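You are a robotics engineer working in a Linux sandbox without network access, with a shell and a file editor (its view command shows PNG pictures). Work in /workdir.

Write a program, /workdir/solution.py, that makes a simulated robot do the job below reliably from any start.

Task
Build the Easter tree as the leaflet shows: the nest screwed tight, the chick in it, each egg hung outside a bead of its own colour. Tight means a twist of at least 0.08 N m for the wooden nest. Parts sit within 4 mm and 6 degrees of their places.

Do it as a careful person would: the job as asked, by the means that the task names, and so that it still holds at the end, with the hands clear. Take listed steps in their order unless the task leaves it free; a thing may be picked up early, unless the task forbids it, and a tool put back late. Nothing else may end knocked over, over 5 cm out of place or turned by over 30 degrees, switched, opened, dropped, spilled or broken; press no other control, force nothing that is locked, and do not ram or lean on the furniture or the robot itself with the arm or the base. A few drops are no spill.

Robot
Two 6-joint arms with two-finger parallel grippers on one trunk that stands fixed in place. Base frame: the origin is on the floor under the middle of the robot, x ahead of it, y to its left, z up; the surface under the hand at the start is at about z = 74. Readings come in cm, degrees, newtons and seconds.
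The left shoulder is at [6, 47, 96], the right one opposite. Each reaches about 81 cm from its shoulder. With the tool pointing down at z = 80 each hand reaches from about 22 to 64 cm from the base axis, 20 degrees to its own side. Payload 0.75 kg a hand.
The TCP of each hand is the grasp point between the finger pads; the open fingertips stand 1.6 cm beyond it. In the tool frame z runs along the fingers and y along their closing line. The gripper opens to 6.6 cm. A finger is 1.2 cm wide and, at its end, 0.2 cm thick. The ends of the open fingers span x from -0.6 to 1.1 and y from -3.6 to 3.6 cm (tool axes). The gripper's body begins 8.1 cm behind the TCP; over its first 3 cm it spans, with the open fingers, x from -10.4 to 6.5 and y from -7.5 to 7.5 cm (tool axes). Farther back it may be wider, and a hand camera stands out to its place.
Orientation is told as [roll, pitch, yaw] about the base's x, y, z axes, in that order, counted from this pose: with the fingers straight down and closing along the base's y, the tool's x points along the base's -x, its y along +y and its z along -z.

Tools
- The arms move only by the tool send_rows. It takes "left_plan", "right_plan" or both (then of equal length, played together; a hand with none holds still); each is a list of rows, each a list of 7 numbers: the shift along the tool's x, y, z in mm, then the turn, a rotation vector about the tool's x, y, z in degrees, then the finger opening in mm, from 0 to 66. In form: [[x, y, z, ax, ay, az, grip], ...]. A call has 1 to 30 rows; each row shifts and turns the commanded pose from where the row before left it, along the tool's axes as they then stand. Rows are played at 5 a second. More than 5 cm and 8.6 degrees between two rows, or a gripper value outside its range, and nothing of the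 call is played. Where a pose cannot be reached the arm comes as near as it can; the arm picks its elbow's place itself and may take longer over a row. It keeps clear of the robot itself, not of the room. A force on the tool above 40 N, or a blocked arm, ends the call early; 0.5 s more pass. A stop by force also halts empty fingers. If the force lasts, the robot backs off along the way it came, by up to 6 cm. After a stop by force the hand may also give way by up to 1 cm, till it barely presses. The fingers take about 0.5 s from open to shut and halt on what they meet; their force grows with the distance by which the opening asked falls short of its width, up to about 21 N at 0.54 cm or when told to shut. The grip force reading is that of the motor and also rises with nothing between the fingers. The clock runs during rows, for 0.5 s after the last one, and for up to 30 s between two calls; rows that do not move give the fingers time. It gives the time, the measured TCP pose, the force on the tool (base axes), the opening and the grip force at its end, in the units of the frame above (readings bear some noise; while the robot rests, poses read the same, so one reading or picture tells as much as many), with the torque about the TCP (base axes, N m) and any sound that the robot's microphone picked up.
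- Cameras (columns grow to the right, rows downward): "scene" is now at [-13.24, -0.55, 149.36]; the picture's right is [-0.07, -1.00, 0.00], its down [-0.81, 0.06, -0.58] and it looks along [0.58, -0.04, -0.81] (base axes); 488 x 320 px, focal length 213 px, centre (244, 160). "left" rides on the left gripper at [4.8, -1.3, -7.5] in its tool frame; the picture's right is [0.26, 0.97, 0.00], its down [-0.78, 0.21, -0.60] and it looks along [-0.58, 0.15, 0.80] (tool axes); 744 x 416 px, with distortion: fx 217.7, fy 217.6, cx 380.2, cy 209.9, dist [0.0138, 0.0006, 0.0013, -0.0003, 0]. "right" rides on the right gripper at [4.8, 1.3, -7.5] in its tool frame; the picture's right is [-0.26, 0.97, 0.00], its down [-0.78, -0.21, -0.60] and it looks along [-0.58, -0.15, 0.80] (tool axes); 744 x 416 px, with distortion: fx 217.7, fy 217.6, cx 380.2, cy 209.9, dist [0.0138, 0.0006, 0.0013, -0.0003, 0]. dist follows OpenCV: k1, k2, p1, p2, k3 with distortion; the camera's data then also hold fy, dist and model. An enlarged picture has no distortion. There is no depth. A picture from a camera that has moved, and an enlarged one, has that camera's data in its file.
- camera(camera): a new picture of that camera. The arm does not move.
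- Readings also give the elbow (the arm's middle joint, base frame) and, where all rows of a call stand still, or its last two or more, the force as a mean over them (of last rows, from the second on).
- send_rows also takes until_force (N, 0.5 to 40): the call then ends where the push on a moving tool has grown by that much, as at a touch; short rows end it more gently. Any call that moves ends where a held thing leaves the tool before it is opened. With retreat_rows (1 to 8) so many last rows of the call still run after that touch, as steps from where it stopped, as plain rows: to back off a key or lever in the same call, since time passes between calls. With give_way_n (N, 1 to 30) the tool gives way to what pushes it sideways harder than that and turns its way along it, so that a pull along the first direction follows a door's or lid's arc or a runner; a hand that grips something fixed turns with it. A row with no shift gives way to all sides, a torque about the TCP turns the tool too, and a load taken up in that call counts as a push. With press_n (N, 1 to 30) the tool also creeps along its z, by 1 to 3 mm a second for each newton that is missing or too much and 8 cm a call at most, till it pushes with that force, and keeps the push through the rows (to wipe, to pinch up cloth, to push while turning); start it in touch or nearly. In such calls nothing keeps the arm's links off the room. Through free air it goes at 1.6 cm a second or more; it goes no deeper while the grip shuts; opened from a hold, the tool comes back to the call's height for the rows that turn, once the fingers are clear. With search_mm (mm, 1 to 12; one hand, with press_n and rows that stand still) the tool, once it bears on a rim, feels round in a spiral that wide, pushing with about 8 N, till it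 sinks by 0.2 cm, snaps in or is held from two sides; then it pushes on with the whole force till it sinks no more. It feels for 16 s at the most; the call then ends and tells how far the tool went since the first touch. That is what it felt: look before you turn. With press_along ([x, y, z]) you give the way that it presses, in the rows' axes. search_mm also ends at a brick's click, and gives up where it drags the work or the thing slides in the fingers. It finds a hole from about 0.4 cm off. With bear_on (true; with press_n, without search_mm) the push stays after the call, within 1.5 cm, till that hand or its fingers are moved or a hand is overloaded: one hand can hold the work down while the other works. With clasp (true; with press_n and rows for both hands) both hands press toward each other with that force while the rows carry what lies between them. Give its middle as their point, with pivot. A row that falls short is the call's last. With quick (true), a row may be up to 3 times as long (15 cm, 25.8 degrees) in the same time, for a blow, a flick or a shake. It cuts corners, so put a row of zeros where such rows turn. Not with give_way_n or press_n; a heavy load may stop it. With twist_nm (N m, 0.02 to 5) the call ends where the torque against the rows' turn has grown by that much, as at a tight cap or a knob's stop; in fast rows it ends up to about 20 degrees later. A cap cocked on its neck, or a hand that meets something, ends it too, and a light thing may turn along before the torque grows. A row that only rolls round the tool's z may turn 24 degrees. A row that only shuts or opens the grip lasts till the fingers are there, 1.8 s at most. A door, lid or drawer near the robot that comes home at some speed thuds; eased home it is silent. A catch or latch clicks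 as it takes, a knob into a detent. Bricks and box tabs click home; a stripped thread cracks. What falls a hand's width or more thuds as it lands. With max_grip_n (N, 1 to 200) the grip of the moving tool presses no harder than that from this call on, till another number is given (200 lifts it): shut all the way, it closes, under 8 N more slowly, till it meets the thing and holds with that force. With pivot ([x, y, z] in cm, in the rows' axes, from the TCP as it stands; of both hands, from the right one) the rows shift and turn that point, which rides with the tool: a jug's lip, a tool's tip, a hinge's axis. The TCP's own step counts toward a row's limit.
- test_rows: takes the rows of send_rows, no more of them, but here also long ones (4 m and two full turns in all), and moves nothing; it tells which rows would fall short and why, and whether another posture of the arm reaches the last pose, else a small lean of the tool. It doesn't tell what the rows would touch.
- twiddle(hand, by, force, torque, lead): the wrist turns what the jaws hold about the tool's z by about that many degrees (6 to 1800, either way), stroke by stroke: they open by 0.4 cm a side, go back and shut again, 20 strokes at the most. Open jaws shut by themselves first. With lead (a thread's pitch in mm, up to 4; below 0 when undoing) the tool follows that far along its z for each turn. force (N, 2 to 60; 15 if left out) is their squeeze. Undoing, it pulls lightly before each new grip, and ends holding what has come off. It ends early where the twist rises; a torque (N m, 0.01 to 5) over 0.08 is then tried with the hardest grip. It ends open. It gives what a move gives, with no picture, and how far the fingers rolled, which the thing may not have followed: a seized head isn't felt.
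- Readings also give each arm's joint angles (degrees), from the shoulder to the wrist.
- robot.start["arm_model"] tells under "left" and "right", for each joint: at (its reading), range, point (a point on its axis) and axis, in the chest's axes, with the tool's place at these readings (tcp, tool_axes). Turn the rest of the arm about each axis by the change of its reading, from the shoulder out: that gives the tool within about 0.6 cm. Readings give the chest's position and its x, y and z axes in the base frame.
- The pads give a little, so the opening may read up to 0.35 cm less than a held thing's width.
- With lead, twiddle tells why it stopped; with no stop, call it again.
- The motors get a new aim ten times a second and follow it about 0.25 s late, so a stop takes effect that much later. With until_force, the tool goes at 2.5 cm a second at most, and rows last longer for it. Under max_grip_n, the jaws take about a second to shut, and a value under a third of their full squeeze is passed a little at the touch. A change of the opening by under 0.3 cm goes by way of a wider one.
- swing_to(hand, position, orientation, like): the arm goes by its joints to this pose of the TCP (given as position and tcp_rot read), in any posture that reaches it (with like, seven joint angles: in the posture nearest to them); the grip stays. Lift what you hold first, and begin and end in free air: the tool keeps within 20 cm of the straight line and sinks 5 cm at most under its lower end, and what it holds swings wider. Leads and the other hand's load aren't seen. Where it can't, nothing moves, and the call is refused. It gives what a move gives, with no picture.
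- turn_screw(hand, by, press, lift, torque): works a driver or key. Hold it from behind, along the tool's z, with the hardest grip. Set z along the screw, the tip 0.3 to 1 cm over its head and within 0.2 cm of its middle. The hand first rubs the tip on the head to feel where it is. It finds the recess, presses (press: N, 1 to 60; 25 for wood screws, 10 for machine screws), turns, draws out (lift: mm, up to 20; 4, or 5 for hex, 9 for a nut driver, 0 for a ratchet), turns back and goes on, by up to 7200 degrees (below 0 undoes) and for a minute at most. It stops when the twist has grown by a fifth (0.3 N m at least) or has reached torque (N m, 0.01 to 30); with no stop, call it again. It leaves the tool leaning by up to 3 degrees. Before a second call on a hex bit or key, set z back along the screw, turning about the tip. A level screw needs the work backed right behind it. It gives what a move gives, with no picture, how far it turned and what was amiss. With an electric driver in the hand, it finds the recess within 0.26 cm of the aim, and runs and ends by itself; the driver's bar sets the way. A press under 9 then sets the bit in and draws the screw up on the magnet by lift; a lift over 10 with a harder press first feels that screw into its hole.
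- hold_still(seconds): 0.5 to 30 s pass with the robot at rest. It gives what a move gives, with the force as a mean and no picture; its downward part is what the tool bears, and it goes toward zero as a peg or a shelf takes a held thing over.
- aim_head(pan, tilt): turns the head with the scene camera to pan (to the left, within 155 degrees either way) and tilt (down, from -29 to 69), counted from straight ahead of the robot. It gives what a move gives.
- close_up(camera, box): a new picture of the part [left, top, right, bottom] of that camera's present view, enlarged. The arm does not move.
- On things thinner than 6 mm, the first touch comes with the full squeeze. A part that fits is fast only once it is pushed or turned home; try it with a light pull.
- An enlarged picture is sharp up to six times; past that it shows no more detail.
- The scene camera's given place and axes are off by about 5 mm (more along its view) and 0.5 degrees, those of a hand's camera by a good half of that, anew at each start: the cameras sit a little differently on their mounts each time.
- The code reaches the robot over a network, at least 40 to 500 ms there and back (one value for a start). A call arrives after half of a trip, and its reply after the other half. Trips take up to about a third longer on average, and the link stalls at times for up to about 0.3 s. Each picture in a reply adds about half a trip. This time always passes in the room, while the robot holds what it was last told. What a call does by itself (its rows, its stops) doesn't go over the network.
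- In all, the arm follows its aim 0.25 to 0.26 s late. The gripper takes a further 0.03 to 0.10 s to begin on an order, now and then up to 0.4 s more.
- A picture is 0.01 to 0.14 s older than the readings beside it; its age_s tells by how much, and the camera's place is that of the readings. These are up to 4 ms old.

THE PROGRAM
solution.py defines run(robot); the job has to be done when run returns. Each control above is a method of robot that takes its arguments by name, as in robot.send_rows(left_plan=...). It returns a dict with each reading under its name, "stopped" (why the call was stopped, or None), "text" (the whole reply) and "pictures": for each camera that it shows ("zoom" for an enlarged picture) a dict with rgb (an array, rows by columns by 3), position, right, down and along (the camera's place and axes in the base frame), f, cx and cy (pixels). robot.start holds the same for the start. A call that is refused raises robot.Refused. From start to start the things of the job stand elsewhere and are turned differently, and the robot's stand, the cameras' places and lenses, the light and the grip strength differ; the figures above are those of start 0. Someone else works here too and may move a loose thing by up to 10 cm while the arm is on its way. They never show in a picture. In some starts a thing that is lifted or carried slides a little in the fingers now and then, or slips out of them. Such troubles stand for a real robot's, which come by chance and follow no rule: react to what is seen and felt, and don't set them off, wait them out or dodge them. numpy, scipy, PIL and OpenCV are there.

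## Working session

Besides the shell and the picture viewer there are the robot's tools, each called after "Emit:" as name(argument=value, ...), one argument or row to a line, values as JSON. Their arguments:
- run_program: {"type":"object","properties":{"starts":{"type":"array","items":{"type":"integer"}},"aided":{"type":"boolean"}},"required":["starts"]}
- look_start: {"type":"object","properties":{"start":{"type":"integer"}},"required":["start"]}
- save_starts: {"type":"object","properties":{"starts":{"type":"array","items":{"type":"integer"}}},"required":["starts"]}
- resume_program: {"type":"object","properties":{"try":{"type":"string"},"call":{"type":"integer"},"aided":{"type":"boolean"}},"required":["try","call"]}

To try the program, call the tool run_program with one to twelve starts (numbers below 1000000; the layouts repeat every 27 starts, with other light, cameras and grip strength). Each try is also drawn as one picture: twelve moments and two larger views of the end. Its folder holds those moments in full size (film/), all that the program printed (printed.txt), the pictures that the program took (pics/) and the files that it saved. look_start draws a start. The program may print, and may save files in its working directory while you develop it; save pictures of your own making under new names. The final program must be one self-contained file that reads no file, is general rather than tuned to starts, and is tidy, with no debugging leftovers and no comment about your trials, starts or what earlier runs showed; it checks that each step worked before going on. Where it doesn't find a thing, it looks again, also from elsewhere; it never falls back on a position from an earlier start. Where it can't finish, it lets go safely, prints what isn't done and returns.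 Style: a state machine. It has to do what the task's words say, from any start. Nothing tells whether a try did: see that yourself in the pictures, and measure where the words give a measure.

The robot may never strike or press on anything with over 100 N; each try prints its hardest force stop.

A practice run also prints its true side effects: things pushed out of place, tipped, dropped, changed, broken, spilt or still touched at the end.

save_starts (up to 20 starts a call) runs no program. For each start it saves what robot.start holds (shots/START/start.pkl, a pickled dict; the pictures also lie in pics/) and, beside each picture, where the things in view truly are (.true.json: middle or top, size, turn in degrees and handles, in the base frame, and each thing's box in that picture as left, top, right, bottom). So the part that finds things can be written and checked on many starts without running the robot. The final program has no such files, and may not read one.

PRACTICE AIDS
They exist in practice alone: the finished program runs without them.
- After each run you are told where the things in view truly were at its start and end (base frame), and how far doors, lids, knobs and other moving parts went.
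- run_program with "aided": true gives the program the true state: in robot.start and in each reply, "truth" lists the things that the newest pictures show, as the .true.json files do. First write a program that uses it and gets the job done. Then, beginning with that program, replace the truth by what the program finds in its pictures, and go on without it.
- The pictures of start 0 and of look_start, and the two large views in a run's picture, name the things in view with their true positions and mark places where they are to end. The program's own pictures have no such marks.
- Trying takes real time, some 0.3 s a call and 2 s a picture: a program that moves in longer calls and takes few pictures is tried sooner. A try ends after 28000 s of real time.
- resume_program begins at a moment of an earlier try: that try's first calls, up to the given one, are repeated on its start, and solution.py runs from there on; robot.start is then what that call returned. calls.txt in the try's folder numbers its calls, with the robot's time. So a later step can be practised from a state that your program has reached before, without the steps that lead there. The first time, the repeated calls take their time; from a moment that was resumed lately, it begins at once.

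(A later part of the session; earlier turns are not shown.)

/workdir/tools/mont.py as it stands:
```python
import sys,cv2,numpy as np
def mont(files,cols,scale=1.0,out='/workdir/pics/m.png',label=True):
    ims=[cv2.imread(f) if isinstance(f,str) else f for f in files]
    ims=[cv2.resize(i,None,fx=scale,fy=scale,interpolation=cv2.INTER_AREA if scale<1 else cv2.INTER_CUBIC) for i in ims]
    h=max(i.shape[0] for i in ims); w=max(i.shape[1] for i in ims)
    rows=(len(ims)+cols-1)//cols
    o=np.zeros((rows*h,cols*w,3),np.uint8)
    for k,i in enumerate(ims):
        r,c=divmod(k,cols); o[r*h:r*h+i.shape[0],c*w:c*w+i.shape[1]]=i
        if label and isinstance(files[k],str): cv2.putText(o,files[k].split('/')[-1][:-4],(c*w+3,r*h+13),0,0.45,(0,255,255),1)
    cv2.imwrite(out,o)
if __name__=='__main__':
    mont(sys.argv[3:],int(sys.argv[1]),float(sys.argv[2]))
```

Emit:
run_program(
  starts=[135,136,137,138,139,140,141,142,143,144,145,146],
)

```text
start 135: the program ran to its end; ended at 1485 s after 962 calls; force stops 0; side effects: none; picture: runs/037_start135/film.png
truly, at the start (base frame, cm): long trunk piece middle [32.6, -13.4, 79.2], turned -16.0 degrees; longest branch middle [27.7, 3.0, 75.7], turned -90.0 degrees; hanging egg middle [61.1, -58.6, 77.1], turned -33.0 degrees; hanging egg middle [50.6, -55.0, 77.1], turned 101.0 degrees; short trunk piece middle [42.9, 29.2, 77.1], turned -84.0 degrees; long branch middle [27.7, -27.0, 75.7], turned -90.0 degrees; hanging egg middle [45.3, -50.6, 77.7], turned -101.0 degrees; hanging egg middle [39.1, -30.0, 77.7], turned -37.0 degrees; short trunk piece middle [42.1, 2.0, 77.7], turned 161.0 degrees; short branch middle [34.0, 3.0, 75.7], turned -90.0 degrees; hanging egg middle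 [34.3, -47.3, 77.7], turned 116.0 degrees; hanging egg middle [33.1, -40.8, 77.7], turned -19.0 degrees; studded trunk piece middle [67.2, 25.2, 76.7], turned -97.0 degrees; shortest branch middle [34.0, -27.0, 75.7], turned -90.0 degrees; hanging egg middle [39.9, -49.7, 77.7], turned 36.0 degrees; hanging egg middle [55.3, -38.1, 77.7], turned -160.0 degrees
truly, at the end (base frame, cm): long trunk piece middle [41.9, -15.6, 81.4], turned 77.0 degrees; longest branch middle [41.9, -15.6, 84.4], turned -14.0 degrees; hanging egg middle [30.6, -12.7, 81.3], turned 66.0 degrees; hanging egg middle [53.0, -18.4, 81.3], turned 78.0 degrees; short trunk piece middle [41.9, -15.6, 92.2], turned -102.0 degrees; long branch middle [41.9, -15.6, 89.0], turned 75.0 degrees; hanging egg middle [44.3, -6.2, 85.9], turned -27.0 degrees; hanging egg middle [39.4, -24.9, 85.9], turned -15.0 degrees; short trunk piece middle [41.9, -15.6, 87.6], turned -103.0 degrees; short branch middle [41.9, -15.6, 93.5], turned -14.0 degrees; hanging egg middle [35.0, -13.9, 90.5], turned 75.0 degrees; hanging egg middle [48.8, -17.2, 90.5], turned 99.0 degrees; studded trunk piece middle [41.9, -15.6, 96.4], turned -10.0 degrees; shortest branch middle [41.9, -15.6, 98.1], turned -102.0 degrees; hanging egg middle [40.8, -20.5, 95.1], turned -11.0 degrees; hanging egg middle [43.0, -10.4, 95.1], turned -14.0 degrees

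start 136: the program ran to its end; ended at 1366 s after 1020 calls; force stops 0; side effects: none; picture: runs/037_start136/film.png
truly, at the start (base frame, cm): long trunk piece middle [42.4, 8.5, 79.2], turned -19.0 degrees; longest branch middle [27.7, -2.0, 75.7], turned -90.0 degrees; hanging egg middle [32.1, -14.6, 77.7], turned -92.0 degrees; short trunk piece middle [48.5, 9.6, 77.7], turned -177.0 degrees; long branch middle [27.7, -32.0, 75.7], turned -90.0 degrees; hanging egg middle [47.6, -45.4, 77.7], turned 140.0 degrees; hanging egg middle [30.7, -47.7, 77.7], turned -52.0 degrees; short trunk piece middle [43.5, -1.8, 77.7], turned -5.0 degrees; short branch middle [34.0, -2.0, 75.7], turned -90.0 degrees; hanging egg middle [50.2, -61.0, 77.1], turned 9.0 degrees; hanging egg middle [39.4, -52.4, 77.7], turned 167.0 degrees; studded trunk piece middle [33.4, 17.7, 77.3], turned -88.0 degrees; shortest branch middle [34.0, -32.0, 75.7], turned -90.0 degrees; hanging egg middle [59.2, -60.1, 77.1], turned 8.0 degrees; hanging egg middle [58.5, -51.1, 77.1], turned -130.0 degrees; wooden chick middle [55.5, 18.1, 76.8], turned 166.0 degrees
truly, at the end (base frame, cm): long trunk piece middle [44.3, -17.2, 81.4], turned 90.0 degrees; longest branch middle [44.3, -17.2, 84.4], turned -91.0 degrees; hanging egg middle [44.0, -28.8, 81.3], turned -6.0 degrees; hanging egg middle [44.6, -5.5, 81.3], turned -5.0 degrees; short trunk piece middle [44.3, -17.2, 92.2], turned -90.0 degrees; long branch middle [44.3, -17.2, 89.0], turned 178.0 degrees; hanging egg middle [54.0, -17.6, 85.9], turned -90.0 degrees; hanging egg middle [34.8, -16.8, 85.9], turned 106.0 degrees; short trunk piece middle [44.3, -17.2, 87.6], turned 89.0 degrees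; short branch middle [44.3, -17.2, 93.5], turned -89.0 degrees; hanging egg middle [44.4, -24.4, 90.5], turned 179.0 degrees; hanging egg middle [44.2, -9.9, 90.5], turned 178.0 degrees; studded trunk piece middle [44.3, -17.2, 96.4], turned -88.0 degrees; shortest branch middle [44.3, -17.2, 98.1], turned 0.0 degrees; hanging egg middle [39.1, -17.2, 95.1], turned 90.0 degrees; wooden chick middle [44.3, -16.9, 101.8], turned -163.0 degrees

start 137: the program ran to its end; ended at 1615 s after 943 calls; force stops 0; side effects: none; picture: runs/037_start137/film.png
truly, at the start (base frame, cm): long trunk piece middle [58.4, 28.0, 78.7], turned 74.0 degrees; longest branch middle [27.7, 3.0, 75.7], turned -90.0 degrees; hanging egg middle [52.0, -30.0, 77.8], turned -90.0 degrees; short trunk piece middle [41.0, 25.4, 77.7], turned 3.0 degrees; long branch middle [29.1, -28.4, 75.7], turned 89.0 degrees; hanging egg middle [43.5, -25.1, 77.7], turned 173.0 degrees; hanging egg middle [59.8, -45.0, 77.1], turned 80.0 degrees; short trunk piece middle [38.9, 32.5, 77.1], turned -156.0 degrees; short branch middle [34.0, 3.0, 75.7], turned -90.0 degrees; hanging egg middle [35.3, -41.9, 77.7], turned -13.0 degrees; studded trunk piece middle [41.0, 2.4, 77.3], turned 79.0 degrees; shortest branch middle [34.0, -27.0, 75.7], turned -90.0 degrees; hanging egg middle [43.1, -59.0, 77.1], turned -90.0 degrees; hanging egg middle [44.0, -30.0, 77.8], turned -90.0 degrees; wooden chick middle [53.2, 1.0, 76.8], turned -112.0 degrees; wooden nest middle [42.0, 12.4, 75.8], turned -2.0 degrees
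truly, at the end (base frame, cm): long trunk piece middle [41.1, -15.7, 81.4], turned 79.0 degrees; longest branch middle [41.0, -15.7, 84.4], turned -11.0 degrees; hanging egg middle [52.4, -17.9, 81.3], turned -94.0 degrees; hanging egg middle [29.7, -13.5, 81.3], turned 91.0 degrees; short trunk piece middle [41.0, -15.7, 87.6], turned -101.0 degrees; long branch middle [41.0, -15.7, 88.9], turned -102.0 degrees; hanging egg middle [39.0, -24.9, 85.9], turned 174.0 degrees; hanging egg middle [43.1, -6.3, 85.9], turned -14.0 degrees; short trunk piece middle [41.0, -15.7, 92.2], turned 170.0 degrees; short branch middle [41.0, -15.7, 93.5], turned -12.0 degrees; hanging egg middle [33.9, -14.2, 90.5], turned -100.0 degrees; hanging egg middle [48.1, -17.1, 90.5], turned 84.0 degrees; studded trunk piece middle [41.0, -15.7, 96.4], turned 172.0 degrees; shortest branch middle [41.0, -15.6, 98.1], turned -99.0 degrees; hanging egg middle [41.9, -10.4, 95.1], turned -10.0 degrees; hanging egg middle [40.2, -20.8, 95.1], turned 172.0 degrees

start 138: the program ran to its end; ended at 1438 s after 1148 calls; force stops 0; side effects: none; picture: runs/037_start138/film.png
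truly, at the start (base frame, cm): long trunk piece middle [45.9, 10.9, 79.2], turned -57.0 degrees; longest branch middle [27.7, -7.0, 75.7], turned -90.0 degrees; hanging egg middle [32.0, -67.1, 77.1], turned 122.0 degrees; hanging egg middle [54.5, -62.3, 77.1], turned -32.0 degrees; short trunk piece middle [44.9, 2.8, 77.7], turned 33.0 degrees; long branch middle [27.7, -37.0, 75.7], turned -90.0 degrees; hanging egg middle [39.6, -65.2, 77.1], turned -141.0 degrees; hanging egg middle [52.2, -36.2, 77.7], turned 128.0 degrees; short trunk piece middle [56.0, 23.6, 77.1], turned -74.0 degrees; short branch middle [34.0, -7.0, 75.7], turned -90.0 degrees; hanging egg middle [37.7, -56.7, 77.7], turned 112.0 degrees; hanging egg middle [58.2, -45.8, 77.1], turned 153.0 degrees; studded trunk piece middle [50.8, 4.7, 77.3], turned -19.0 degrees; shortest branch middle [34.0, -37.0, 75.7], turned -90.0 degrees; hanging egg middle [62.5, -48.8, 75.3], turned 126.0 degrees; hanging egg middle [32.3, -53.4, 77.7], turned -124.0 degrees
truly, at the end (base frame, cm): long trunk piece middle [46.2, -22.0, 81.4], turned -12.0 degrees; longest branch middle [46.3, -22.0, 84.4], turned -102.0 degrees; hanging egg middle [43.8, -33.3, 81.3], turned 163.0 degrees; hanging egg middle [48.7, -10.6, 81.3], turned -10.0 degrees; short trunk piece middle [46.3, -22.0, 87.6], turned 78.0 degrees; long branch middle [46.3, -22.0, 88.9], turned 166.0 degrees; hanging egg middle [55.7, -24.4, 85.9], turned -102.0 degrees; hanging egg middle [37.0, -19.7, 85.9], turned 63.0 degrees; short trunk piece middle [46.3, -22.0, 92.2], turned 168.0 degrees; short branch middle [46.3, -22.0, 93.5], turned -104.0 degrees; hanging egg middle [44.5, -29.1, 90.5], turned -14.0 degrees; hanging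 egg middle [48.0, -15.2, 90.5], turned -14.0 degrees; studded trunk piece middle [46.3, -22.0, 96.4], turned 169.0 degrees; shortest branch middle [46.3, -22.0, 98.1], turned -12.0 degrees; hanging egg middle [51.4, -23.0, 95.1], turned -88.0 degrees; hanging egg middle [41.4, -21.0, 95.1], turned 79.0 degrees

start 139: the program ran to its end; ended at 1460 s after 1157 calls; force stops 0; side effects: none; picture: runs/037_start139/film.png
truly, at the start (base frame, cm): long trunk piece middle [54.5, -3.4, 79.2], turned 100.0 degrees; longest branch middle [27.7, -7.0, 75.7], turned -90.0 degrees; hanging egg middle [65.2, -49.2, 77.1], turned 27.0 degrees; hanging egg middle [54.0, -35.2, 77.7], turned 103.0 degrees; short trunk piece middle [56.9, 3.4, 77.7], turned 4.0 degrees; long branch middle [27.7, -37.0, 75.7], turned -90.0 degrees; hanging egg middle [66.0, -57.1, 77.1], turned 98.0 degrees; hanging egg middle [41.4, -59.5, 77.7], turned 126.0 degrees; short trunk piece middle [63.5, 12.8, 77.1], turned -161.0 degrees; short branch middle [34.0, -7.0, 75.7], turned -90.0 degrees; hanging egg middle [47.6, -42.5, 77.7], turned -131.0 degrees; hanging egg middle [32.6, -51.0, 77.7], turned -102.0 degrees; studded trunk piece middle [47.2, -5.3, 77.3], turned 2.0 degrees; shortest branch middle [34.0, -37.0, 75.7], turned -90.0 degrees; hanging egg middle [36.6, -65.5, 77.1], turned 15.0 degrees; hanging egg middle [58.9, -67.3, 77.1], turned -118.0 degrees
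truly, at the end (base frame, cm): long trunk piece middle [46.2, -22.0, 81.4], turned 171.0 degrees; longest branch middle [46.2, -22.0, 84.4], turned -99.0 degrees; hanging egg middle [48.0, -10.7, 81.3], turned -14.0 degrees; hanging egg middle [44.4, -33.5, 81.3], turned -22.0 degrees; short trunk piece middle [46.2, -22.0, 87.6], turned 81.0 degrees; long branch middle [46.2, -22.0, 88.9], turned 170.0 degrees; hanging egg middle [55.7, -23.7, 85.9], turned -81.0 degrees; hanging egg middle [36.7, -20.3, 85.9], turned -101.0 degrees; short trunk piece middle [46.2, -22.0, 92.2], turned 173.0 degrees; short branch middle [46.2, -22.0, 93.5], turned -95.0 degrees; hanging egg middle [46.8, -15.0, 90.5], turned -8.0 degrees; hanging egg middle [45.5, -29.3, 90.5], turned 172.0 degrees; studded trunk piece middle [46.2, -22.0, 96.4], turned 84.0 degrees; shortest branch middle [46.2, -22.0, 98.1], turned -7.0 degrees; hanging egg middle [51.4, -22.7, 95.1], turned 86.0 degrees; hanging egg middle [41.2, -21.4, 95.1], turned -96.0 degrees

start 140: the program ran to its end; ended at 1346 s after 1091 calls; force stops 0; side effects: none; picture: runs/037_start140/film.png
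truly, at the start (base frame, cm): long trunk piece middle [40.3, 20.9, 79.2], turned -166.0 degrees; longest branch middle [32.7, 3.0, 75.7], turned -90.0 degrees; hanging egg middle [68.0, -53.3, 77.1], turned -90.0 degrees; hanging egg middle [35.6, -42.7, 77.7], turned -126.0 degrees; short trunk piece middle [53.0, 19.3, 77.7], turned -127.0 degrees; long branch middle [32.7, -27.0, 75.7], turned -90.0 degrees; hanging egg middle [45.5, -56.6, 75.3], turned 159.0 degrees; short trunk piece middle [44.4, 13.7, 77.7], turned -149.0 degrees; short branch middle [37.7, 5.4, 75.7], turned -93.0 degrees; hanging egg middle [44.8, -25.1, 77.7], turned 2.0 degrees; hanging egg middle [43.1, -57.6, 75.3], turned 168.0 degrees; studded trunk piece middle [56.1, 32.5, 76.7], turned 130.0 degrees; shortest branch middle [39.0, -27.0, 75.7], turned -90.0 degrees; hanging egg middle [50.5, -25.2, 77.7], turned 65.0 degrees; hanging egg middle [38.1, -9.6, 77.7], turned 170.0 degrees; wooden chick middle [66.3, 14.7, 76.2], turned -164.0 degrees
truly, at the end (base frame, cm): long trunk piece middle [43.8, -17.9, 81.4], turned 164.0 degrees; longest branch middle [43.8, -17.9, 84.4], turned -17.0 degrees; hanging egg middle [32.6, -14.4, 81.3], turned -107.0 degrees; hanging egg middle [55.0, -21.3, 81.3], turned -105.0 degrees; short trunk piece middle [43.8, -17.9, 92.2], turned -105.0 degrees; long branch middle [43.8, -17.9, 89.0], turned 73.0 degrees; hanging egg middle [41.0, -27.1, 85.9], turned -31.0 degrees; hanging egg middle [46.6, -8.7, 85.9], turned 150.0 degrees; short trunk piece middle [43.8, -17.9, 87.6], turned -106.0 degrees; short branch middle [43.8, -17.9, 93.5], turned -17.0 degrees; hanging egg middle [37.0, -15.9, 90.5], turned 79.0 degrees; hanging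 egg middle [50.8, -20.0, 90.5], turned 74.0 degrees; studded trunk piece middle [43.8, -17.9, 96.4], turned 167.0 degrees; shortest branch middle [43.8, -17.9, 98.1], turned -105.0 degrees; hanging egg middle [42.5, -22.7, 95.1], turned -15.0 degrees; hanging egg middle [45.1, -13.0, 95.1], turned 163.0 degrees

start 141: the program ran to its end; ended at 1458 s after 1003 calls; force stops 0; side effects: none; picture: runs/037_start141/film.png
truly, at the start (base frame, cm): long trunk piece middle [47.3, 13.8, 79.2], turned 176.0 degrees; longest branch middle [37.1, 10.1, 75.7], turned -97.0 degrees; hanging egg middle [56.5, -35.6, 77.3], turned 19.0 degrees; hanging egg middle [71.2, -49.7, 77.1], turned 82.0 degrees; short trunk piece middle [68.9, 20.2, 77.4], turned 128.0 degrees; long branch middle [37.7, -32.0, 75.7], turned -90.0 degrees; hanging egg middle [60.5, -63.5, 77.1], turned 9.0 degrees; hanging egg middle [37.7, -11.1, 77.7], turned 5.0 degrees; short trunk piece middle [59.9, -2.9, 77.7], turned 74.0 degrees; short branch middle [44.0, -2.0, 75.7], turned -90.0 degrees; hanging egg middle [50.3, -33.3, 77.7], turned -6.0 degrees; hanging egg middle [41.2, -52.0, 77.7], turned -13.0 degrees; studded trunk piece middle [56.3, 14.9, 77.3], turned -20.0 degrees; shortest branch middle [44.0, -32.0, 75.7], turned -90.0 degrees; hanging egg middle [63.6, -31.5, 77.7], turned 90.0 degrees; hanging egg middle [44.3, -45.8, 77.7], turned 43.0 degrees
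truly, at the end (base frame, cm): long trunk piece middle [47.1, -21.6, 81.4], turned -112.0 degrees; longest branch middle [47.2, -21.6, 84.4], turned -22.0 degrees; hanging egg middle [36.5, -17.2, 81.3], turned 77.0 degrees; hanging egg middle [57.9, -26.1, 81.3], turned -119.0 degrees; short trunk piece middle [47.2, -21.6, 92.2], turned -111.0 degrees; long branch middle [47.2, -21.6, 89.0], turned 65.0 degrees; hanging egg middle [51.2, -12.9, 85.9], turned 154.0 degrees; hanging egg middle [43.1, -30.4, 85.9], turned 153.0 degrees; short trunk piece middle [47.2, -21.6, 87.6], turned 67.0 degrees; short branch middle [47.2, -21.6, 93.5], turned -23.0 degrees; hanging egg middle [40.5, -18.8, 90.5], turned -126.0 degrees; studded trunk piece middle [47.2, -21.6, 96.4], turned -20.0 degrees; shortest branch middle [47.2, -21.6, 98.1], turned -112.0 degrees; hanging egg middle [49.1, -16.7, 95.1], turned -25.0 degrees; hanging egg middle [45.2, -26.5, 95.1], turned -21.0 degrees; wooden chick middle [47.3, -21.5, 101.8], turned 144.0 degrees

start 142: the program ran to its end; ended at 1925 s after 1156 calls; force stops 0; side effects: none; picture: runs/037_start142/film.png
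truly, at the start (base frame, cm): long trunk piece middle [53.7, 26.7, 79.2], turned -40.0 degrees; longest branch middle [32.7, 3.0, 75.7], turned -90.0 degrees; hanging egg middle [63.2, -37.6, 77.1], turned -70.0 degrees; hanging egg middle [43.3, -50.6, 77.7], turned 66.0 degrees; short trunk piece middle [63.9, 17.0, 77.4], turned 23.0 degrees; long branch middle [32.7, -27.0, 75.7], turned -90.0 degrees; hanging egg middle [57.0, -46.2, 77.8], turned -90.0 degrees; hanging egg middle [53.5, -53.3, 77.1], turned -96.0 degrees; short trunk piece middle [43.5, 24.5, 77.7], turned -156.0 degrees; short branch middle [39.0, 3.0, 75.7], turned -90.0 degrees; hanging egg middle [70.3, -52.9, 77.1], turned 79.0 degrees; hanging egg middle [34.3, -42.3, 77.7], turned -116.0 degrees; studded trunk piece middle [50.3, 13.9, 77.3], turned 71.0 degrees; shortest branch middle [39.0, -27.0, 75.7], turned -90.0 degrees; hanging egg middle [59.5, -57.7, 75.3], turned -180.0 degrees; hanging egg middle [42.0, -44.4, 77.7], turned -6.0 degrees
truly, at the end (base frame, cm): long trunk piece middle [43.9, -18.5, 81.4], turned -106.0 degrees; longest branch middle [43.9, -18.5, 84.4], turned -16.0 degrees; hanging egg middle [55.2, -21.6, 81.3], turned 65.0 degrees; hanging egg middle [32.7, -15.3, 81.3], turned -106.0 degrees; short trunk piece middle [43.9, -18.5, 87.6], turned 74.0 degrees; long branch middle [43.9, -18.5, 88.9], turned 72.0 degrees; hanging egg middle [46.9, -9.3, 85.9], turned 155.0 degrees; hanging egg middle [41.0, -27.6, 85.9], turned -44.0 degrees; short trunk piece middle [43.9, -18.5, 92.2], turned -104.0 degrees; short branch middle [44.0, -18.5, 93.5], turned -14.0 degrees; hanging egg middle [37.0, -16.8, 90.5], turned 76.0 degrees; hanging egg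 middle [51.0, -20.3, 90.5], turned -101.0 degrees; studded trunk piece middle [43.9, -18.5, 96.4], turned 166.0 degrees; shortest branch middle [43.9, -18.5, 98.1], turned -106.0 degrees; hanging egg middle [42.5, -23.5, 95.1], turned -16.0 degrees; hanging egg middle [45.3, -13.5, 95.1], turned 163.0 degrees

start 143: the program ran to its end; ended at 1841 s after 1161 calls; force stops 0; side effects: none; picture: runs/037_start143/film.png
truly, at the start (base frame, cm): long trunk piece middle [54.4, 9.9, 79.2], turned 26.0 degrees; longest branch middle [29.8, 25.5, 75.7], turned 89.0 degrees; hanging egg middle [38.0, -49.1, 77.1], turned 4.0 degrees; hanging egg middle [50.0, -21.6, 77.7], turned -8.0 degrees; short trunk piece middle [30.6, -6.1, 77.7], turned 149.0 degrees; long branch middle [27.7, -22.0, 75.7], turned -90.0 degrees; hanging egg middle [38.0, -42.0, 77.7], turned -14.0 degrees; hanging egg middle [58.4, -38.5, 77.1], turned -135.0 degrees; short trunk piece middle [42.0, 36.9, 77.1], turned 92.0 degrees; short branch middle [37.3, 15.5, 75.7], turned -97.0 degrees; hanging egg middle [45.4, -47.3, 77.1], turned 9.0 degrees; hanging egg middle [48.5, -38.6, 77.7], turned 83.0 degrees; studded trunk piece middle [55.1, 31.1, 77.3], turned -152.0 degrees; shortest branch middle [37.1, -29.1, 75.7], turned 74.0 degrees; hanging egg middle [27.3, -37.7, 77.7], turned -93.0 degrees; hanging egg middle [32.1, -40.6, 77.7], turned -173.0 degrees
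truly, at the end (base frame, cm): long trunk piece middle [41.0, -13.8, 81.4], turned 78.0 degrees; longest branch middle [41.0, -13.8, 84.4], turned 168.0 degrees; hanging egg middle [52.4, -16.1, 81.3], turned -99.0 degrees; hanging egg middle [30.1, -11.5, 81.3], turned -99.0 degrees; short trunk piece middle [41.0, -13.8, 87.6], turned -102.0 degrees; long branch middle [41.0, -13.8, 88.9], turned -103.0 degrees; hanging egg middle [38.9, -22.8, 85.9], turned -40.0 degrees; hanging egg middle [43.2, -4.4, 85.9], turned -13.0 degrees; short trunk piece middle [41.0, -13.8, 92.2], turned 170.0 degrees; short branch middle [41.0, -13.8, 93.5], turned -12.0 degrees; hanging egg middle [34.0, -12.3, 90.5], turned -102.0 degrees; studded trunk piece middle [41.0, -13.8, 96.4], turned 170.0 degrees; shortest branch middle [41.0, -13.8, 98.1], turned 78.0 degrees; hanging egg middle [42.0, -9.1, 95.1], turned -30.0 degrees; hanging egg middle [40.0, -19.0, 95.1], turned 164.0 degrees; wooden chick middle [40.8, -14.1, 101.8], turned -26.0 degrees

start 144: the program ran to its end; ended at 1396 s after 960 calls; force stops 0; side effects: none; picture: runs/037_start144/film.png
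truly, at the start (base frame, cm): long trunk piece middle [40.4, 7.7, 79.2], turned 149.0 degrees; longest branch middle [32.7, -7.0, 75.7], turned -90.0 degrees; hanging egg middle [41.9, -56.5, 77.7], turned -137.0 degrees; hanging egg middle [51.4, -35.2, 77.7], turned 98.0 degrees; short trunk piece middle [66.5, 9.2, 75.6], turned 92.0 degrees; long branch middle [32.7, -37.0, 75.7], turned -90.0 degrees; hanging egg middle [38.4, -48.0, 77.7], turned 180.0 degrees; hanging egg middle [71.6, -53.3, 77.1], turned -16.0 degrees; short trunk piece middle [41.9, 13.7, 77.7], turned -67.0 degrees; short branch middle [39.0, -7.0, 75.7], turned -90.0 degrees; hanging egg middle [58.5, -64.8, 77.1], turned -83.0 degrees; hanging egg middle [33.9, -65.6, 77.1], turned -79.0 degrees; studded trunk piece middle [65.6, 14.7, 76.7], turned 111.0 degrees; shortest branch middle [39.0, -37.0, 75.7], turned -90.0 degrees; hanging egg middle [61.2, -46.6, 77.7], turned 105.0 degrees; hanging egg middle [57.8, -36.5, 77.7], turned 78.0 degrees
truly, at the end (base frame, cm): long trunk piece middle [47.1, -22.8, 81.4], turned 158.0 degrees; longest branch middle [47.1, -22.8, 84.4], turned -22.0 degrees; hanging egg middle [36.4, -18.3, 81.3], turned 70.0 degrees; short trunk piece middle [47.1, -22.8, 92.2], turned 158.0 degrees; long branch middle [47.1, -22.8, 89.0], turned 66.0 degrees; hanging egg middle [51.1, -14.0, 85.9], turned -33.0 degrees; hanging egg middle [43.2, -31.6, 85.9], turned -29.0 degrees; short trunk piece middle [47.1, -22.8, 87.6], turned -22.0 degrees; short branch middle [47.1, -22.8, 93.5], turned -24.0 degrees; hanging egg middle [40.7, -20.0, 90.5], turned 69.0 degrees; studded trunk piece middle [47.1, -22.8, 96.4], turned -110.0 degrees; shortest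 branch middle [47.1, -22.8, 98.1], turned -112.0 degrees; hanging egg middle [49.1, -18.2, 95.1], turned -39.0 degrees; hanging egg middle [45.1, -27.7, 95.1], turned 154.0 degrees; wooden chick middle [47.4, -23.0, 101.8], turned 24.0 degrees; wooden nest middle [47.1, -22.8, 99.5], turned 0.0 degrees

start 145: the program ran to its end; ended at 1654 s after 1380 calls; force stops 0; side effects: none; picture: runs/037_start145/film.png
truly, at the start (base frame, cm): long trunk piece middle [40.1, 32.4, 75.6], turned -178.0 degrees; longest branch middle [27.7, 3.0, 75.7], turned -90.0 degrees; hanging egg middle [41.4, -57.6, 75.3], turned 21.0 degrees; hanging egg middle [44.0, -40.8, 77.8], turned -90.0 degrees; short trunk piece middle [30.3, 21.1, 77.7], turned -7.0 degrees; long branch middle [27.7, -27.0, 75.7], turned -90.0 degrees; hanging egg middle [62.0, -47.5, 77.1], turned 142.0 degrees; hanging egg middle [28.1, -42.1, 77.7], turned 0.0 degrees; short trunk piece middle [37.9, 21.9, 77.7], turned 175.0 degrees; short branch middle [34.0, 3.0, 75.7], turned -90.0 degrees; hanging egg middle [33.5, -49.8, 77.7], turned 1.0 degrees; studded trunk piece middle [40.6, 4.2, 77.3], turned -34.0 degrees; shortest branch middle [36.8, -34.2, 75.7], turned -75.0 degrees; hanging egg middle [48.2, -57.1, 75.3], turned 178.0 degrees; hanging egg middle [48.0, -29.4, 77.7], turned -108.0 degrees; wooden chick middle [46.7, 14.3, 76.8], turned -57.0 degrees
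truly, at the end (base frame, cm): long trunk piece middle [42.6, -16.1, 81.4], turned 93.0 degrees; longest branch middle [42.6, -16.1, 84.4], turned -87.0 degrees; hanging egg middle [42.1, -4.4, 81.3], turned 2.0 degrees; hanging egg middle [43.2, -27.6, 81.3], turned 178.0 degrees; short trunk piece middle [42.6, -16.0, 87.6], turned 3.0 degrees; long branch middle [42.6, -16.0, 88.9], turned -179.0 degrees; hanging egg middle [33.0, -16.2, 85.9], turned 95.0 degrees; hanging egg middle [52.3, -15.8, 85.9], turned -82.0 degrees; short trunk piece middle [42.6, -16.0, 92.2], turned -175.0 degrees; short branch middle [42.6, -16.0, 93.5], turned -85.0 degrees; hanging egg middle [43.3, -23.3, 90.5], turned 5.0 degrees; hanging egg middle [42.0, -8.8, 90.5], turned -180.0 degrees; studded trunk piece middle [42.6, -16.0, 96.4], turned 96.0 degrees; shortest branch middle [42.6, -16.0, 98.1], turned -176.0 degrees; hanging egg middle [47.8, -15.7, 95.1], turned 105.0 degrees; hanging egg middle [37.6, -16.4, 95.1], turned 90.0 degrees

start 146: the program ran to its end; ended at 1587 s after 1017 calls; force stops 0; side effects: none; picture: runs/037_start146/film.png
truly, at the start (base frame, cm): long trunk piece middle [47.2, 1.8, 79.2], turned 160.0 degrees; longest branch middle [27.7, 3.0, 75.7], turned -90.0 degrees; hanging egg middle [48.6, -27.6, 77.7], turned 55.0 degrees; hanging egg middle [47.8, -50.3, 77.7], turned 80.0 degrees; short trunk piece middle [72.0, 24.5, 77.1], turned -141.0 degrees; long branch middle [26.7, -38.7, 75.7], turned -85.0 degrees; hanging egg middle [38.9, -40.4, 77.7], turned 80.0 degrees; hanging egg middle [35.3, -46.3, 77.7], turned 108.0 degrees; short trunk piece middle [41.8, 1.7, 77.7], turned -110.0 degrees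; short branch middle [34.0, 3.0, 75.7], turned -90.0 degrees; hanging egg middle [56.7, -46.3, 77.7], turned -81.0 degrees; hanging egg middle [32.8, -39.8, 77.7], turned 10.0 degrees; studded trunk piece middle [51.7, 30.3, 76.7], turned 122.0 degrees; shortest branch middle [34.0, -27.0, 75.7], turned -90.0 degrees; hanging egg middle [63.8, -40.0, 77.1], turned 55.0 degrees; hanging egg middle [40.2, -46.9, 77.7], turned 80.0 degrees
truly, at the end (base frame, cm): long trunk piece middle [42.7, -15.2, 81.4], turned 169.0 degrees; longest branch middle [42.7, -15.2, 84.4], turned -11.0 degrees; hanging egg middle [31.5, -13.0, 81.3], turned -91.0 degrees; hanging egg middle [54.1, -17.4, 81.3], turned -98.0 degrees; short trunk piece middle [42.7, -15.2, 92.2], turned -99.0 degrees; long branch middle [42.7, -15.2, 89.0], turned 79.0 degrees; hanging egg middle [44.6, -5.7, 85.9], turned -14.0 degrees; hanging egg middle [40.9, -24.4, 85.9], turned 166.0 degrees; short trunk piece middle [42.7, -15.2, 87.6], turned -11.0 degrees; hanging egg middle [35.5, -13.9, 90.5], turned -104.0 degrees; hanging egg middle [49.8, -16.5, 90.5], turned 84.0 degrees; studded trunk piece middle [42.7, -15.2, 96.4], turned 83.0 degrees; shortest branch middle [42.7, -15.2, 98.1], turned -98.0 degrees; hanging egg middle [43.5, -10.0, 95.1], turned -9.0 degrees; hanging egg middle [42.0, -20.3, 95.1], turned -8.0 degrees; wooden chick middle [42.8, -15.3, 101.8], turned 36.0 degrees
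```

```bash
cd /workdir; for r in runs/037_*; do echo "== ${r##*/}: $(tail -1 $r/log.txt) | $(grep '!!' $r/log.txt | sed 's/!! Setback: the //' | tr '\n' ';' | cut -c1-400)"; done; grep -h "idle" runs/037_*/log.txt | awk '{printf "%s ", $4}'; echo; for r in runs/037_*; do grep " twist " $r/log.txt | tail -2 | awk '{printf "%.3f ", $4}'; grep " twisted " $r/log.txt | awk '{printf "(%.1f %.3f) ", $3,$4}'; echo; done; grep -h " < " runs/037_*/log.txt | grep -v "twist" | cut -c1-200 | head -20
```

```text
== 037_start135: 962 END built 18 | 340 studded trunk piece is not where it was seen;962 !! The Easter tree is built.;
== 037_start136: 1020 END built 18 | 311 short branch is not where it was seen;1020 !! The Easter tree is built.;
== 037_start137: 943 END built 18 | 943 !! The Easter tree is built.;
== 037_start138: 1148 END built 18 | 518 studded trunk piece does not go onto the peg;1148 !! The Easter tree is built.;
== 037_start139: 1157 END built 18 | 289 short trunk piece is not where it was seen;302 left arm does not reach;1157 !! The Easter tree is built.;
== 037_start140: 1091 END built 18 | 429 studded trunk piece is not where it was seen;1091 !! The Easter tree is built.;
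== 037_start141: 1003 END built 18 | 1003 !! The Easter tree is built.;
== 037_start142: 1156 END built 18 | 1156 !! The Easter tree is built.;
== 037_start143: 1161 END built 18 | 1161 !! The Easter tree is built.;
== 037_start144: 960 END built 18 | 960 !! The Easter tree is built.;
== 037_start145: 1380 END built 18 | 265 long trunk piece does not go onto the peg;1380 !! The Easter tree is built.;
== 037_start146: 1017 END built 18 | 1017 !! The Easter tree is built.;
4.06 4.08 4.06 4.06 4.08 4.08 4.08 3.88 4.07 4.07 4.07 4.07 4.03 4.07 2.96 4.05 4.08 4.08 4.05 4.05 4.1 4.08 4.06 4.06 4.06 4.09 4.09 4.06 4.06 4.07 4.07 4.09 4.07 4.05 4.07 4.07 2.88 4.06 4.1 4.1 4.1 4.06 4.06 4.1 4.05 4.03 4.05 4.07 4.07 4.05 4.03 4.06 4.06 4.04 4.06 4.08 4.06 4.05 2.13 4.03 4.07 4.07 4.07 4.07 4.07 4.03 0.65 4.06 4.05 4.05 4.09 4.08 4.08 4.05 4.04 4.07 4.08 4.08 4.05 4.05 4.08 1.2 4.03 4.05 4.06 4.08 4.05 4.05 4.06 
0.173 0.184 (19.7 0.184) (10.0 0.002) (3.6 -0.039) 
0.197 0.159 (14.9 0.159) (5.6 0.001) (-0.2 -0.019) 
0.166 0.176 (18.6 0.176) (12.7 -0.001) (5.2 -0.002) 
0.159 0.205 (19.1 0.205) (9.6 -0.008) (3.8 -0.007) 
0.165 0.181 (18.8 0.181) (9.4 -0.036) (2.8 -0.054) 
0.195 0.204 (18.3 0.204) (8.8 -0.012) (2.0 -0.007) 
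0.201 0.200 (18.1 0.200) (8.7 -0.038) (2.2 -0.007) 
0.187 0.212 (18.9 0.212) (8.9 -0.019) (2.4 -0.040) 
0.225 0.203 (19.9 0.203) (9.7 -0.024) (3.4 -0.043) 
0.140 0.225 (20.9 0.225) (10.9 -0.067) (5.2 0.028) 
0.217 0.181 (19.7 0.181) (9.5 -0.004) (3.9 -0.052) 
0.187 0.213 (20.4 0.213) (10.0 -0.028) (4.1 -0.040) 
```

View /workdir/runs/037_start143/film.png

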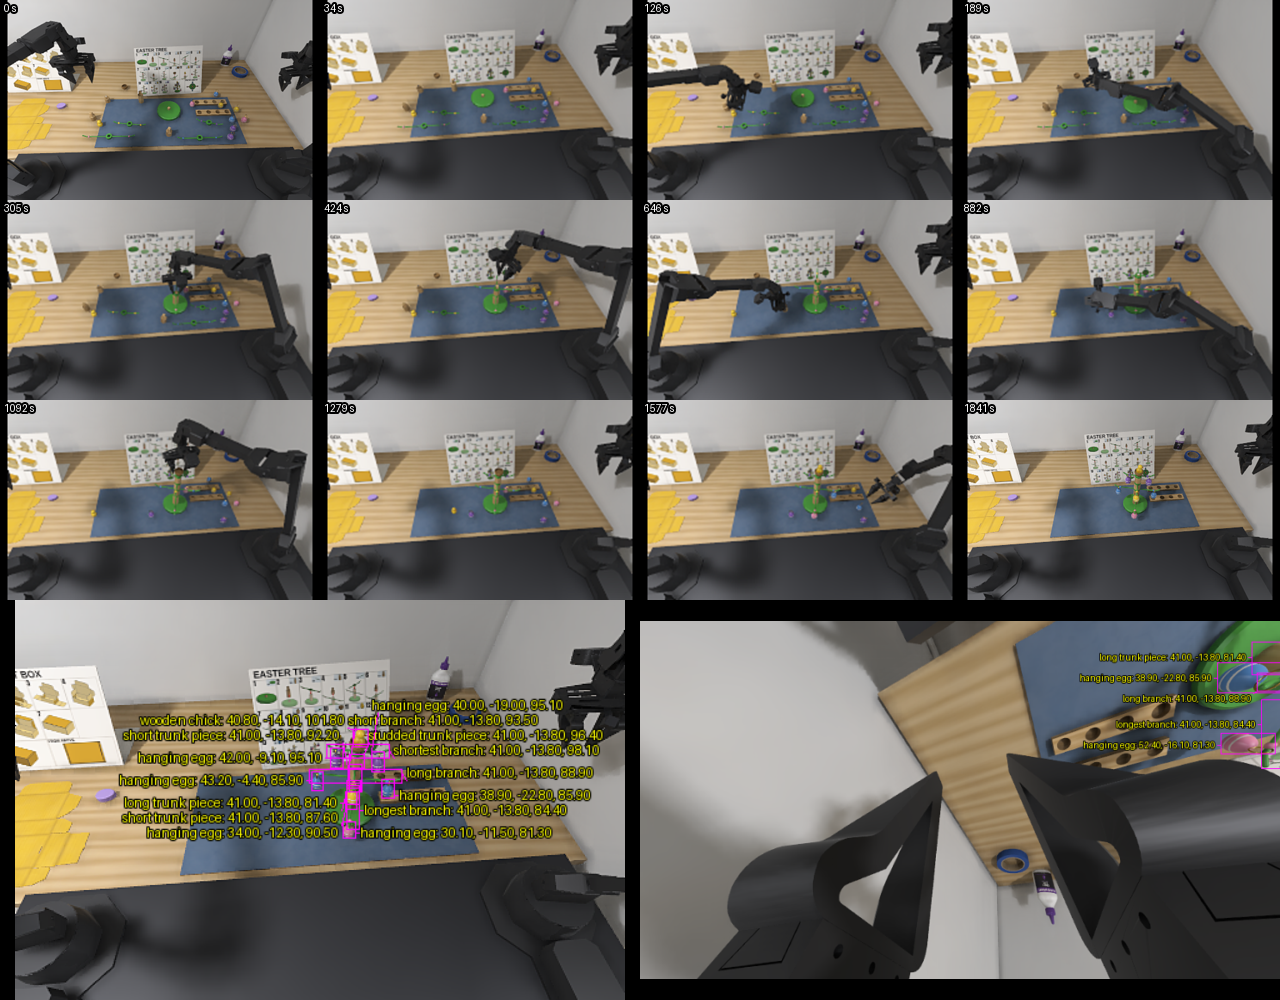

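```bash
cd /workdir && for r in runs/037_*; do n=$(awk '/idle/ && $4<3.5{print $1}' $r/log.txt); for k in $n; do echo "== $r $k"; awk -v a=$((k-8)) -v b=$((k+18)) '$1>=a && $1<=b' $r/log.txt | grep "idle\|regrip\|<\|TIGHTEN\|grip 0" | cut -c1-150; done; done
```

```text
== runs/037_start136 589
581    regrip [-0.04 -0.01  0.09  0.18  0.19 -0.07] [ 0.01 -0.05  2.88]
586    grip 0 4.07
587    grip 0 4.07
589    < send_rows {'twist_nm': 0.06} stopped in row 9 (right hand): the held thing left the tool; the commanded pose is now the measured one 
589    idle 0.015 2.96
594    regrip [-0.05 -0.04  0.04 -0.04  0.44 -0.1 ] [0.18 0.03 2.63]
600    grip 0 4.07
601    grip 0 4.07
602    < send_rows {'twist_nm': 0.06} stopped in row 4 (right hand): the torque grew by the amount asked; the commanded pose is now the measured one 
602 TIGHTEN t=831 cpu=110 
603    grip 0 3.95
604    grip 0 3.95
== runs/037_start139 664
661    grip 0 4.07
662    grip 0 4.07
664    < send_rows {'twist_nm': 0.06} stopped in row 13 (right hand): the torque grew by the amount asked; the commanded pose is now the measured one 
664    idle 0.021 2.88
669    regrip [-0.05 -0.03  0.    0.05  0.34 -0.13] [-0.04  0.22  2.72]
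672    grip 0 4.05
673    grip 0 4.05
674    < send_rows {'twist_nm': 0.06} stopped in row 5 (right hand): the torque grew by the amount asked; the commanded pose is now the measured one 
674 TIGHTEN t=892 cpu=131 
675    grip 0 4.0
676    grip 0 4.0
== runs/037_start142 769
763    regrip [-0.05  0.01  0.07  0.37  0.48  0.17] [-0.07  0.03  2.73]
766    grip 0 4.04
767    grip 0 4.04
769    < send_rows {'twist_nm': 0.06} stopped in row 12 (right hand): the held thing left the tool; the commanded pose is now the measured one 
769    idle -0.027 2.13
774    regrip [-0.04 -0.    0.01  0.54  0.65 -0.11] [ 0.01 -0.06  2.77]
779    grip 0 4.08
780    grip 0 4.08
781    < send_rows {'twist_nm': 0.06} stopped in row 5 (right hand): the torque grew by the amount asked; the commanded pose is now the measured one 
781 TIGHTEN t=1310 cpu=127 
782    grip 0 3.98
783    grip 0 3.98
== runs/037_start143 729
723    regrip [-0.04  0.    0.07  0.34  0.06  0.21] [-0.11  0.    2.87]
726    grip 0 4.07
727    grip 0 4.07
729    < send_rows {'twist_nm': 0.06} stopped in row 14 (right hand): the held thing left the tool; the commanded pose is now the measured one 
729    idle -0.021 0.65
734    regrip [-0.04 -0.01  0.01  0.58  0.52 -0.01] [0.14 0.06 2.69]
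737    grip 0 4.07
738    grip 0 4.07
739    < send_rows {'twist_nm': 0.06} stopped in row 5 (right hand): the torque grew by the amount asked; the commanded pose is now the measured one 
739 TIGHTEN t=1196 cpu=132 
740    grip 0 4.03
741    grip 0 4.03
== runs/037_start145 855
848    regrip [-0.05  0.01  0.07  0.24  0.41 -0.06] [-0.09  0.03  2.71]
852    grip 0 4.08
853    grip 0 4.08
855    < send_rows {'twist_nm': 0.06} stopped in row 18 (right hand): the held thing left the tool; the commanded pose is now the measured one 
855    idle 0.009 1.2
860    regrip [-0.01 -0.02  0.02  0.18  0.09  0.05] [-0.06 -0.07  2.68]
865    grip 0 4.06
866    grip 0 4.06
867    < send_rows {'twist_nm': 0.06} stopped in row 3 (right hand): the torque grew by the amount asked; the commanded pose is now the measured one 
867 TIGHTEN t=1041 cpu=123 
868    grip 0 4.01
869    grip 0 4.01
```

```bash
cd /workdir && awk '$1<=518' runs/037_start138/log.txt | grep "APPROACH" | tail -1 | cut -c1-170;  awk '$1>=380 && $1<=580' runs/037_start138/log.txt | grep "before\|attempt\|APPROACH\|push" | cut -c1-140 | awk 'NR<=12 || NR>24'; awk '$1>=100 && $1<=330' runs/037_start145/log.txt | grep "before\|attempt\|APPROACH\|push" | cut -c1-140 | awk 'NR<=12 || NR>24'
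```

```text
375 APPROACH t=445 cpu=84 right studded trunk piece at [51.  5.] t0 w3.2 p-45 tool h27 t45 -> seat [ 46. -22.] t0 tool h124 t45
396    before [ 0.14 -0.01  1.68  0.   -0.61  0.2 ]
399    attempt 0 [ 0.13  0.05  1.68  1.47 -0.92 -0.27]
405    before [ 0.03 -0.02  1.71  0.2  -0.25 -0.11]
408    attempt 1 [ 0.23  0.25  1.62  0.45 -0.04 -0.5 ]
415    before [-0.03 -0.07  1.69 -0.15  0.24  0.09]
418    attempt 2 [-0.04  0.06  1.61  2.64 -1.46  0.16]
423    before [-0.02  0.03  1.66  0.16 -0.15  0.09]
426    attempt 3 [ 0.01  0.05  1.62  0.04 -1.23 -0.44]
433    before [-0.02 -0.06  1.63 -0.54 -0.05  0.29]
436    attempt 4 [-0.05  0.07  1.64  0.61 -2.31  0.04]
441    before [ 0.08 -0.03  1.69 -0.02  0.13 -0.01]
444    attempt 5 [-0.04  0.03  1.62  0.74 -0.63 -0.69]
505    before [-0.08 -0.05  1.72  0.02 -0.01 -0.15]
508    attempt 12 [-0.19 -0.19  1.61  1.61 -0.96 -0.43]
515    before [ 0.1   0.02  1.65 -0.04  0.31  0.01]
518    attempt 13 [ 0.18 -0.05  1.66  1.53 -0.66 -0.14]
538 APPROACH t=596 cpu=101 right studded trunk piece at [ 39. -33.] t0 w3.2 p-45 tool h-15 t45 -> seat [ 46. -22.] t0 tool h125 t44
563    before [ 0.05  0.04  1.67  0.11 -0.02 -0.13]
566    attempt 0 [-0.01 -0.04  0.6  -0.48  0.06  0.22]
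569    push [-0.   -0.01  0.06  1.06  0.06  0.21] [5.5 0.7 9.6]
574 APPROACH t=638 cpu=104 right shortest branch at [ 34. -37.] t0 w3.2 p-15 tool h-59 t14 -> seat [ 46. -22.] t0 tool h20 t14
122 APPROACH t=182 cpu=64 right long trunk piece at [51.  6.] t0 w1.4 p-45 tool h29 t45 -> seat [ 42. -16.] t0 tool h94 t45
143    before [-0.07 -0.01  1.62 -0.05  0.16  0.1 ]
146    attempt 0 [ 0.01  0.01  1.54 -1.19  0.98 -1.13]
151    before [ 0.03  0.    1.76  0.04  0.11 -0.14]
154    attempt 1 [ 0.16  0.2   1.64 -0.41  0.43 -1.08]
159    before [ 0.02  0.02  1.67  0.15 -0.31  0.37]
162    attempt 2 [ 0.04  0.03  1.54 -0.13  0.77 -0.68]
166    before [ 0.06  0.01  1.7   0.06 -0.23  0.33]
169    attempt 3 [ 0.21  0.05  1.63 -0.69  0.22 -0.9 ]
176    before [ 0.1  -0.04  1.69  0.02 -0.34  0.  ]
179    attempt 4 [ 0.25  0.    1.64 -0.61 -0.06 -0.99]
185    before [ 0.08 -0.05  1.7   0.01 -0.14  0.04]
247    attempt 11 [ 0.18  0.11  1.64 -1.06  0.38 -0.69]
254    before [-0.04 -0.19  1.63 -0.09  0.13 -0.35]
257    attempt 12 [ 0.14 -0.07  1.63 -0.23  0.38 -1.06]
262    before [0.14 0.01 1.67 0.04 0.13 0.1 ]
265    attempt 13 [ 0.17  0.01  1.62 -0.41  1.44 -0.96]
286 APPROACH t=329 cpu=72 right long trunk piece at [43. -2.] t0 w1.4 p-45 tool h90 t45 -> seat [ 43. -16.] t0 tool h94 t45
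310    before [ 0.01 -0.07  1.63 -0.21  0.08 -0.09]
313    attempt 0 [ 0.05  0.02  1.56 -0.29  0.71 -0.76]
320    before [-0.05 -0.02  1.59 -0.15  0.12  0.03]
323    attempt 1 [ 0.08  0.06  1.58 -0.69  0.49 -0.86]
330    before [ 0.03 -0.04  1.66  0.07  0.17 -0.29]
```

```bash
cd /workdir && for r in runs/03[5-7]_*; do awk -v r=${r##*/} '/APPROACH/{inf=$6" "$7; w=$0; sub(/.* w/,"w",w); sub(/ tool.*tool/," tool",w)} /SEAT t/{s=1} /attempt [0-9]+ /{if(s){n=$3; last=$0; sub(/.*\[/,"[",last)}} /PUSH_HOME|does not go onto/{if(s)print n, inf, r, w, last; s=0}' $r/log.txt; done > /tmp/seats.txt; awk '{c[$2" "$3]=c[$2" "$3]" "$1} END{for(k in c) print k, c[k]}' /tmp/seats.txt; sort -n /tmp/seats.txt | awk '$1>=4'; python3 tools/mont.py 1 1.1 runs/037_start145/ov/0162_gauge.jpg runs/037_start138/ov/0426_gauge.jpg
```

```text
shortest branch  0 0 1 0 0 0 1 0 0 0 0 0 0 1 0 2 0 0 0 4 0 0 0 0 0 0 0 0 1 0 0 5 0
studded trunk  0 0 0 0 0 0 0 0 1 0 0 1 0 0 1 0 1 0 0 2 0 0 2 0 13 0 2 0 0 0 1 1 2 0
long branch  1 0 1 0 0 0 0 0 0 0 0 0 0 0 1 0 0 1 0 0 0 0 1 1 0 0 1 1 0 0 0 0 0 0 0
longest branch  0 0 0 1 0 3 0 2 0 0 0 0 0 0 3 1 0 0 0 1 1 0 0 1 0 0 0 1 0 1 2 0 0 0 2
short branch  0 0 0 0 1 0 0 0 0 0 0 0 0 0 0 1 1 0 0 0 0 0 0 0 0 2 0 0 0 0 1 1 0 0
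short trunk  2 2 0 0 0 0 0 0 2 1 1 1 1 0 1 0 0 0 0 0 5 0 2 0 0 1 1 1 1 0 2 0 0 2 1 1 0 0 0 0 0 0 0 2 1 0 0 0 2 0 0 0 0 0 1 0 0 1 0 0 4 0 1 2 0 0 0 0 0 1
long trunk  0 0 0 0 0 4 2 0 0 1 0 1 5 1 0 1 0 0 0 0 2 0 0 0 3 0 1 0 0 0 6 0 0 13 4 2
4 long trunk 035_start86 w1.4 p-45 tool h78 t45 [ 0.01 -0.05  0.9  -0.04 -0.71  0.16]
4 long trunk 037_start145 w1.4 p-45 tool h94 t45 [-0.02 -0.05  0.83  0.12 -0.4  -0.12]
4 short trunk 037_start142 w1.4 p-45 tool h76 t45 [-0.03  0.05  0.8  -0.06 -0.1   0.5 ]
4 shortest branch 036_start125 w3.2 p30 tool h58 t30 [-0.12  0.    0.46  0.09 -0.04 -0.12]
5 long trunk 036_start110 w1.4 p-45 tool h81 t45 [-0.02 -0.04  0.92 -0.42  0.25  0.19]
5 short trunk 035_start96 w1.4 p-45 tool h71 t45 [ 0.01 -0.01  0.67 -0.42  0.32 -0.04]
5 shortest branch 037_start145 w3.2 p-15 tool h-12 t14 [ 0.09 -0.09  0.48  0.04 -0.12 -0.28]
6 long trunk 037_start142 w1.4 p-45 tool h76 t45 [-0.09 -0.02  0.87 -1.32  0.09 -0.18]
13 long trunk 037_start145 w1.4 p-45 tool h94 t45 [ 0.17  0.01  1.62 -0.41  1.44 -0.96]
13 studded trunk 037_start138 w3.2 p-45 tool h124 t45 [ 0.18 -0.05  1.66  1.53 -0.66 -0.14]
```

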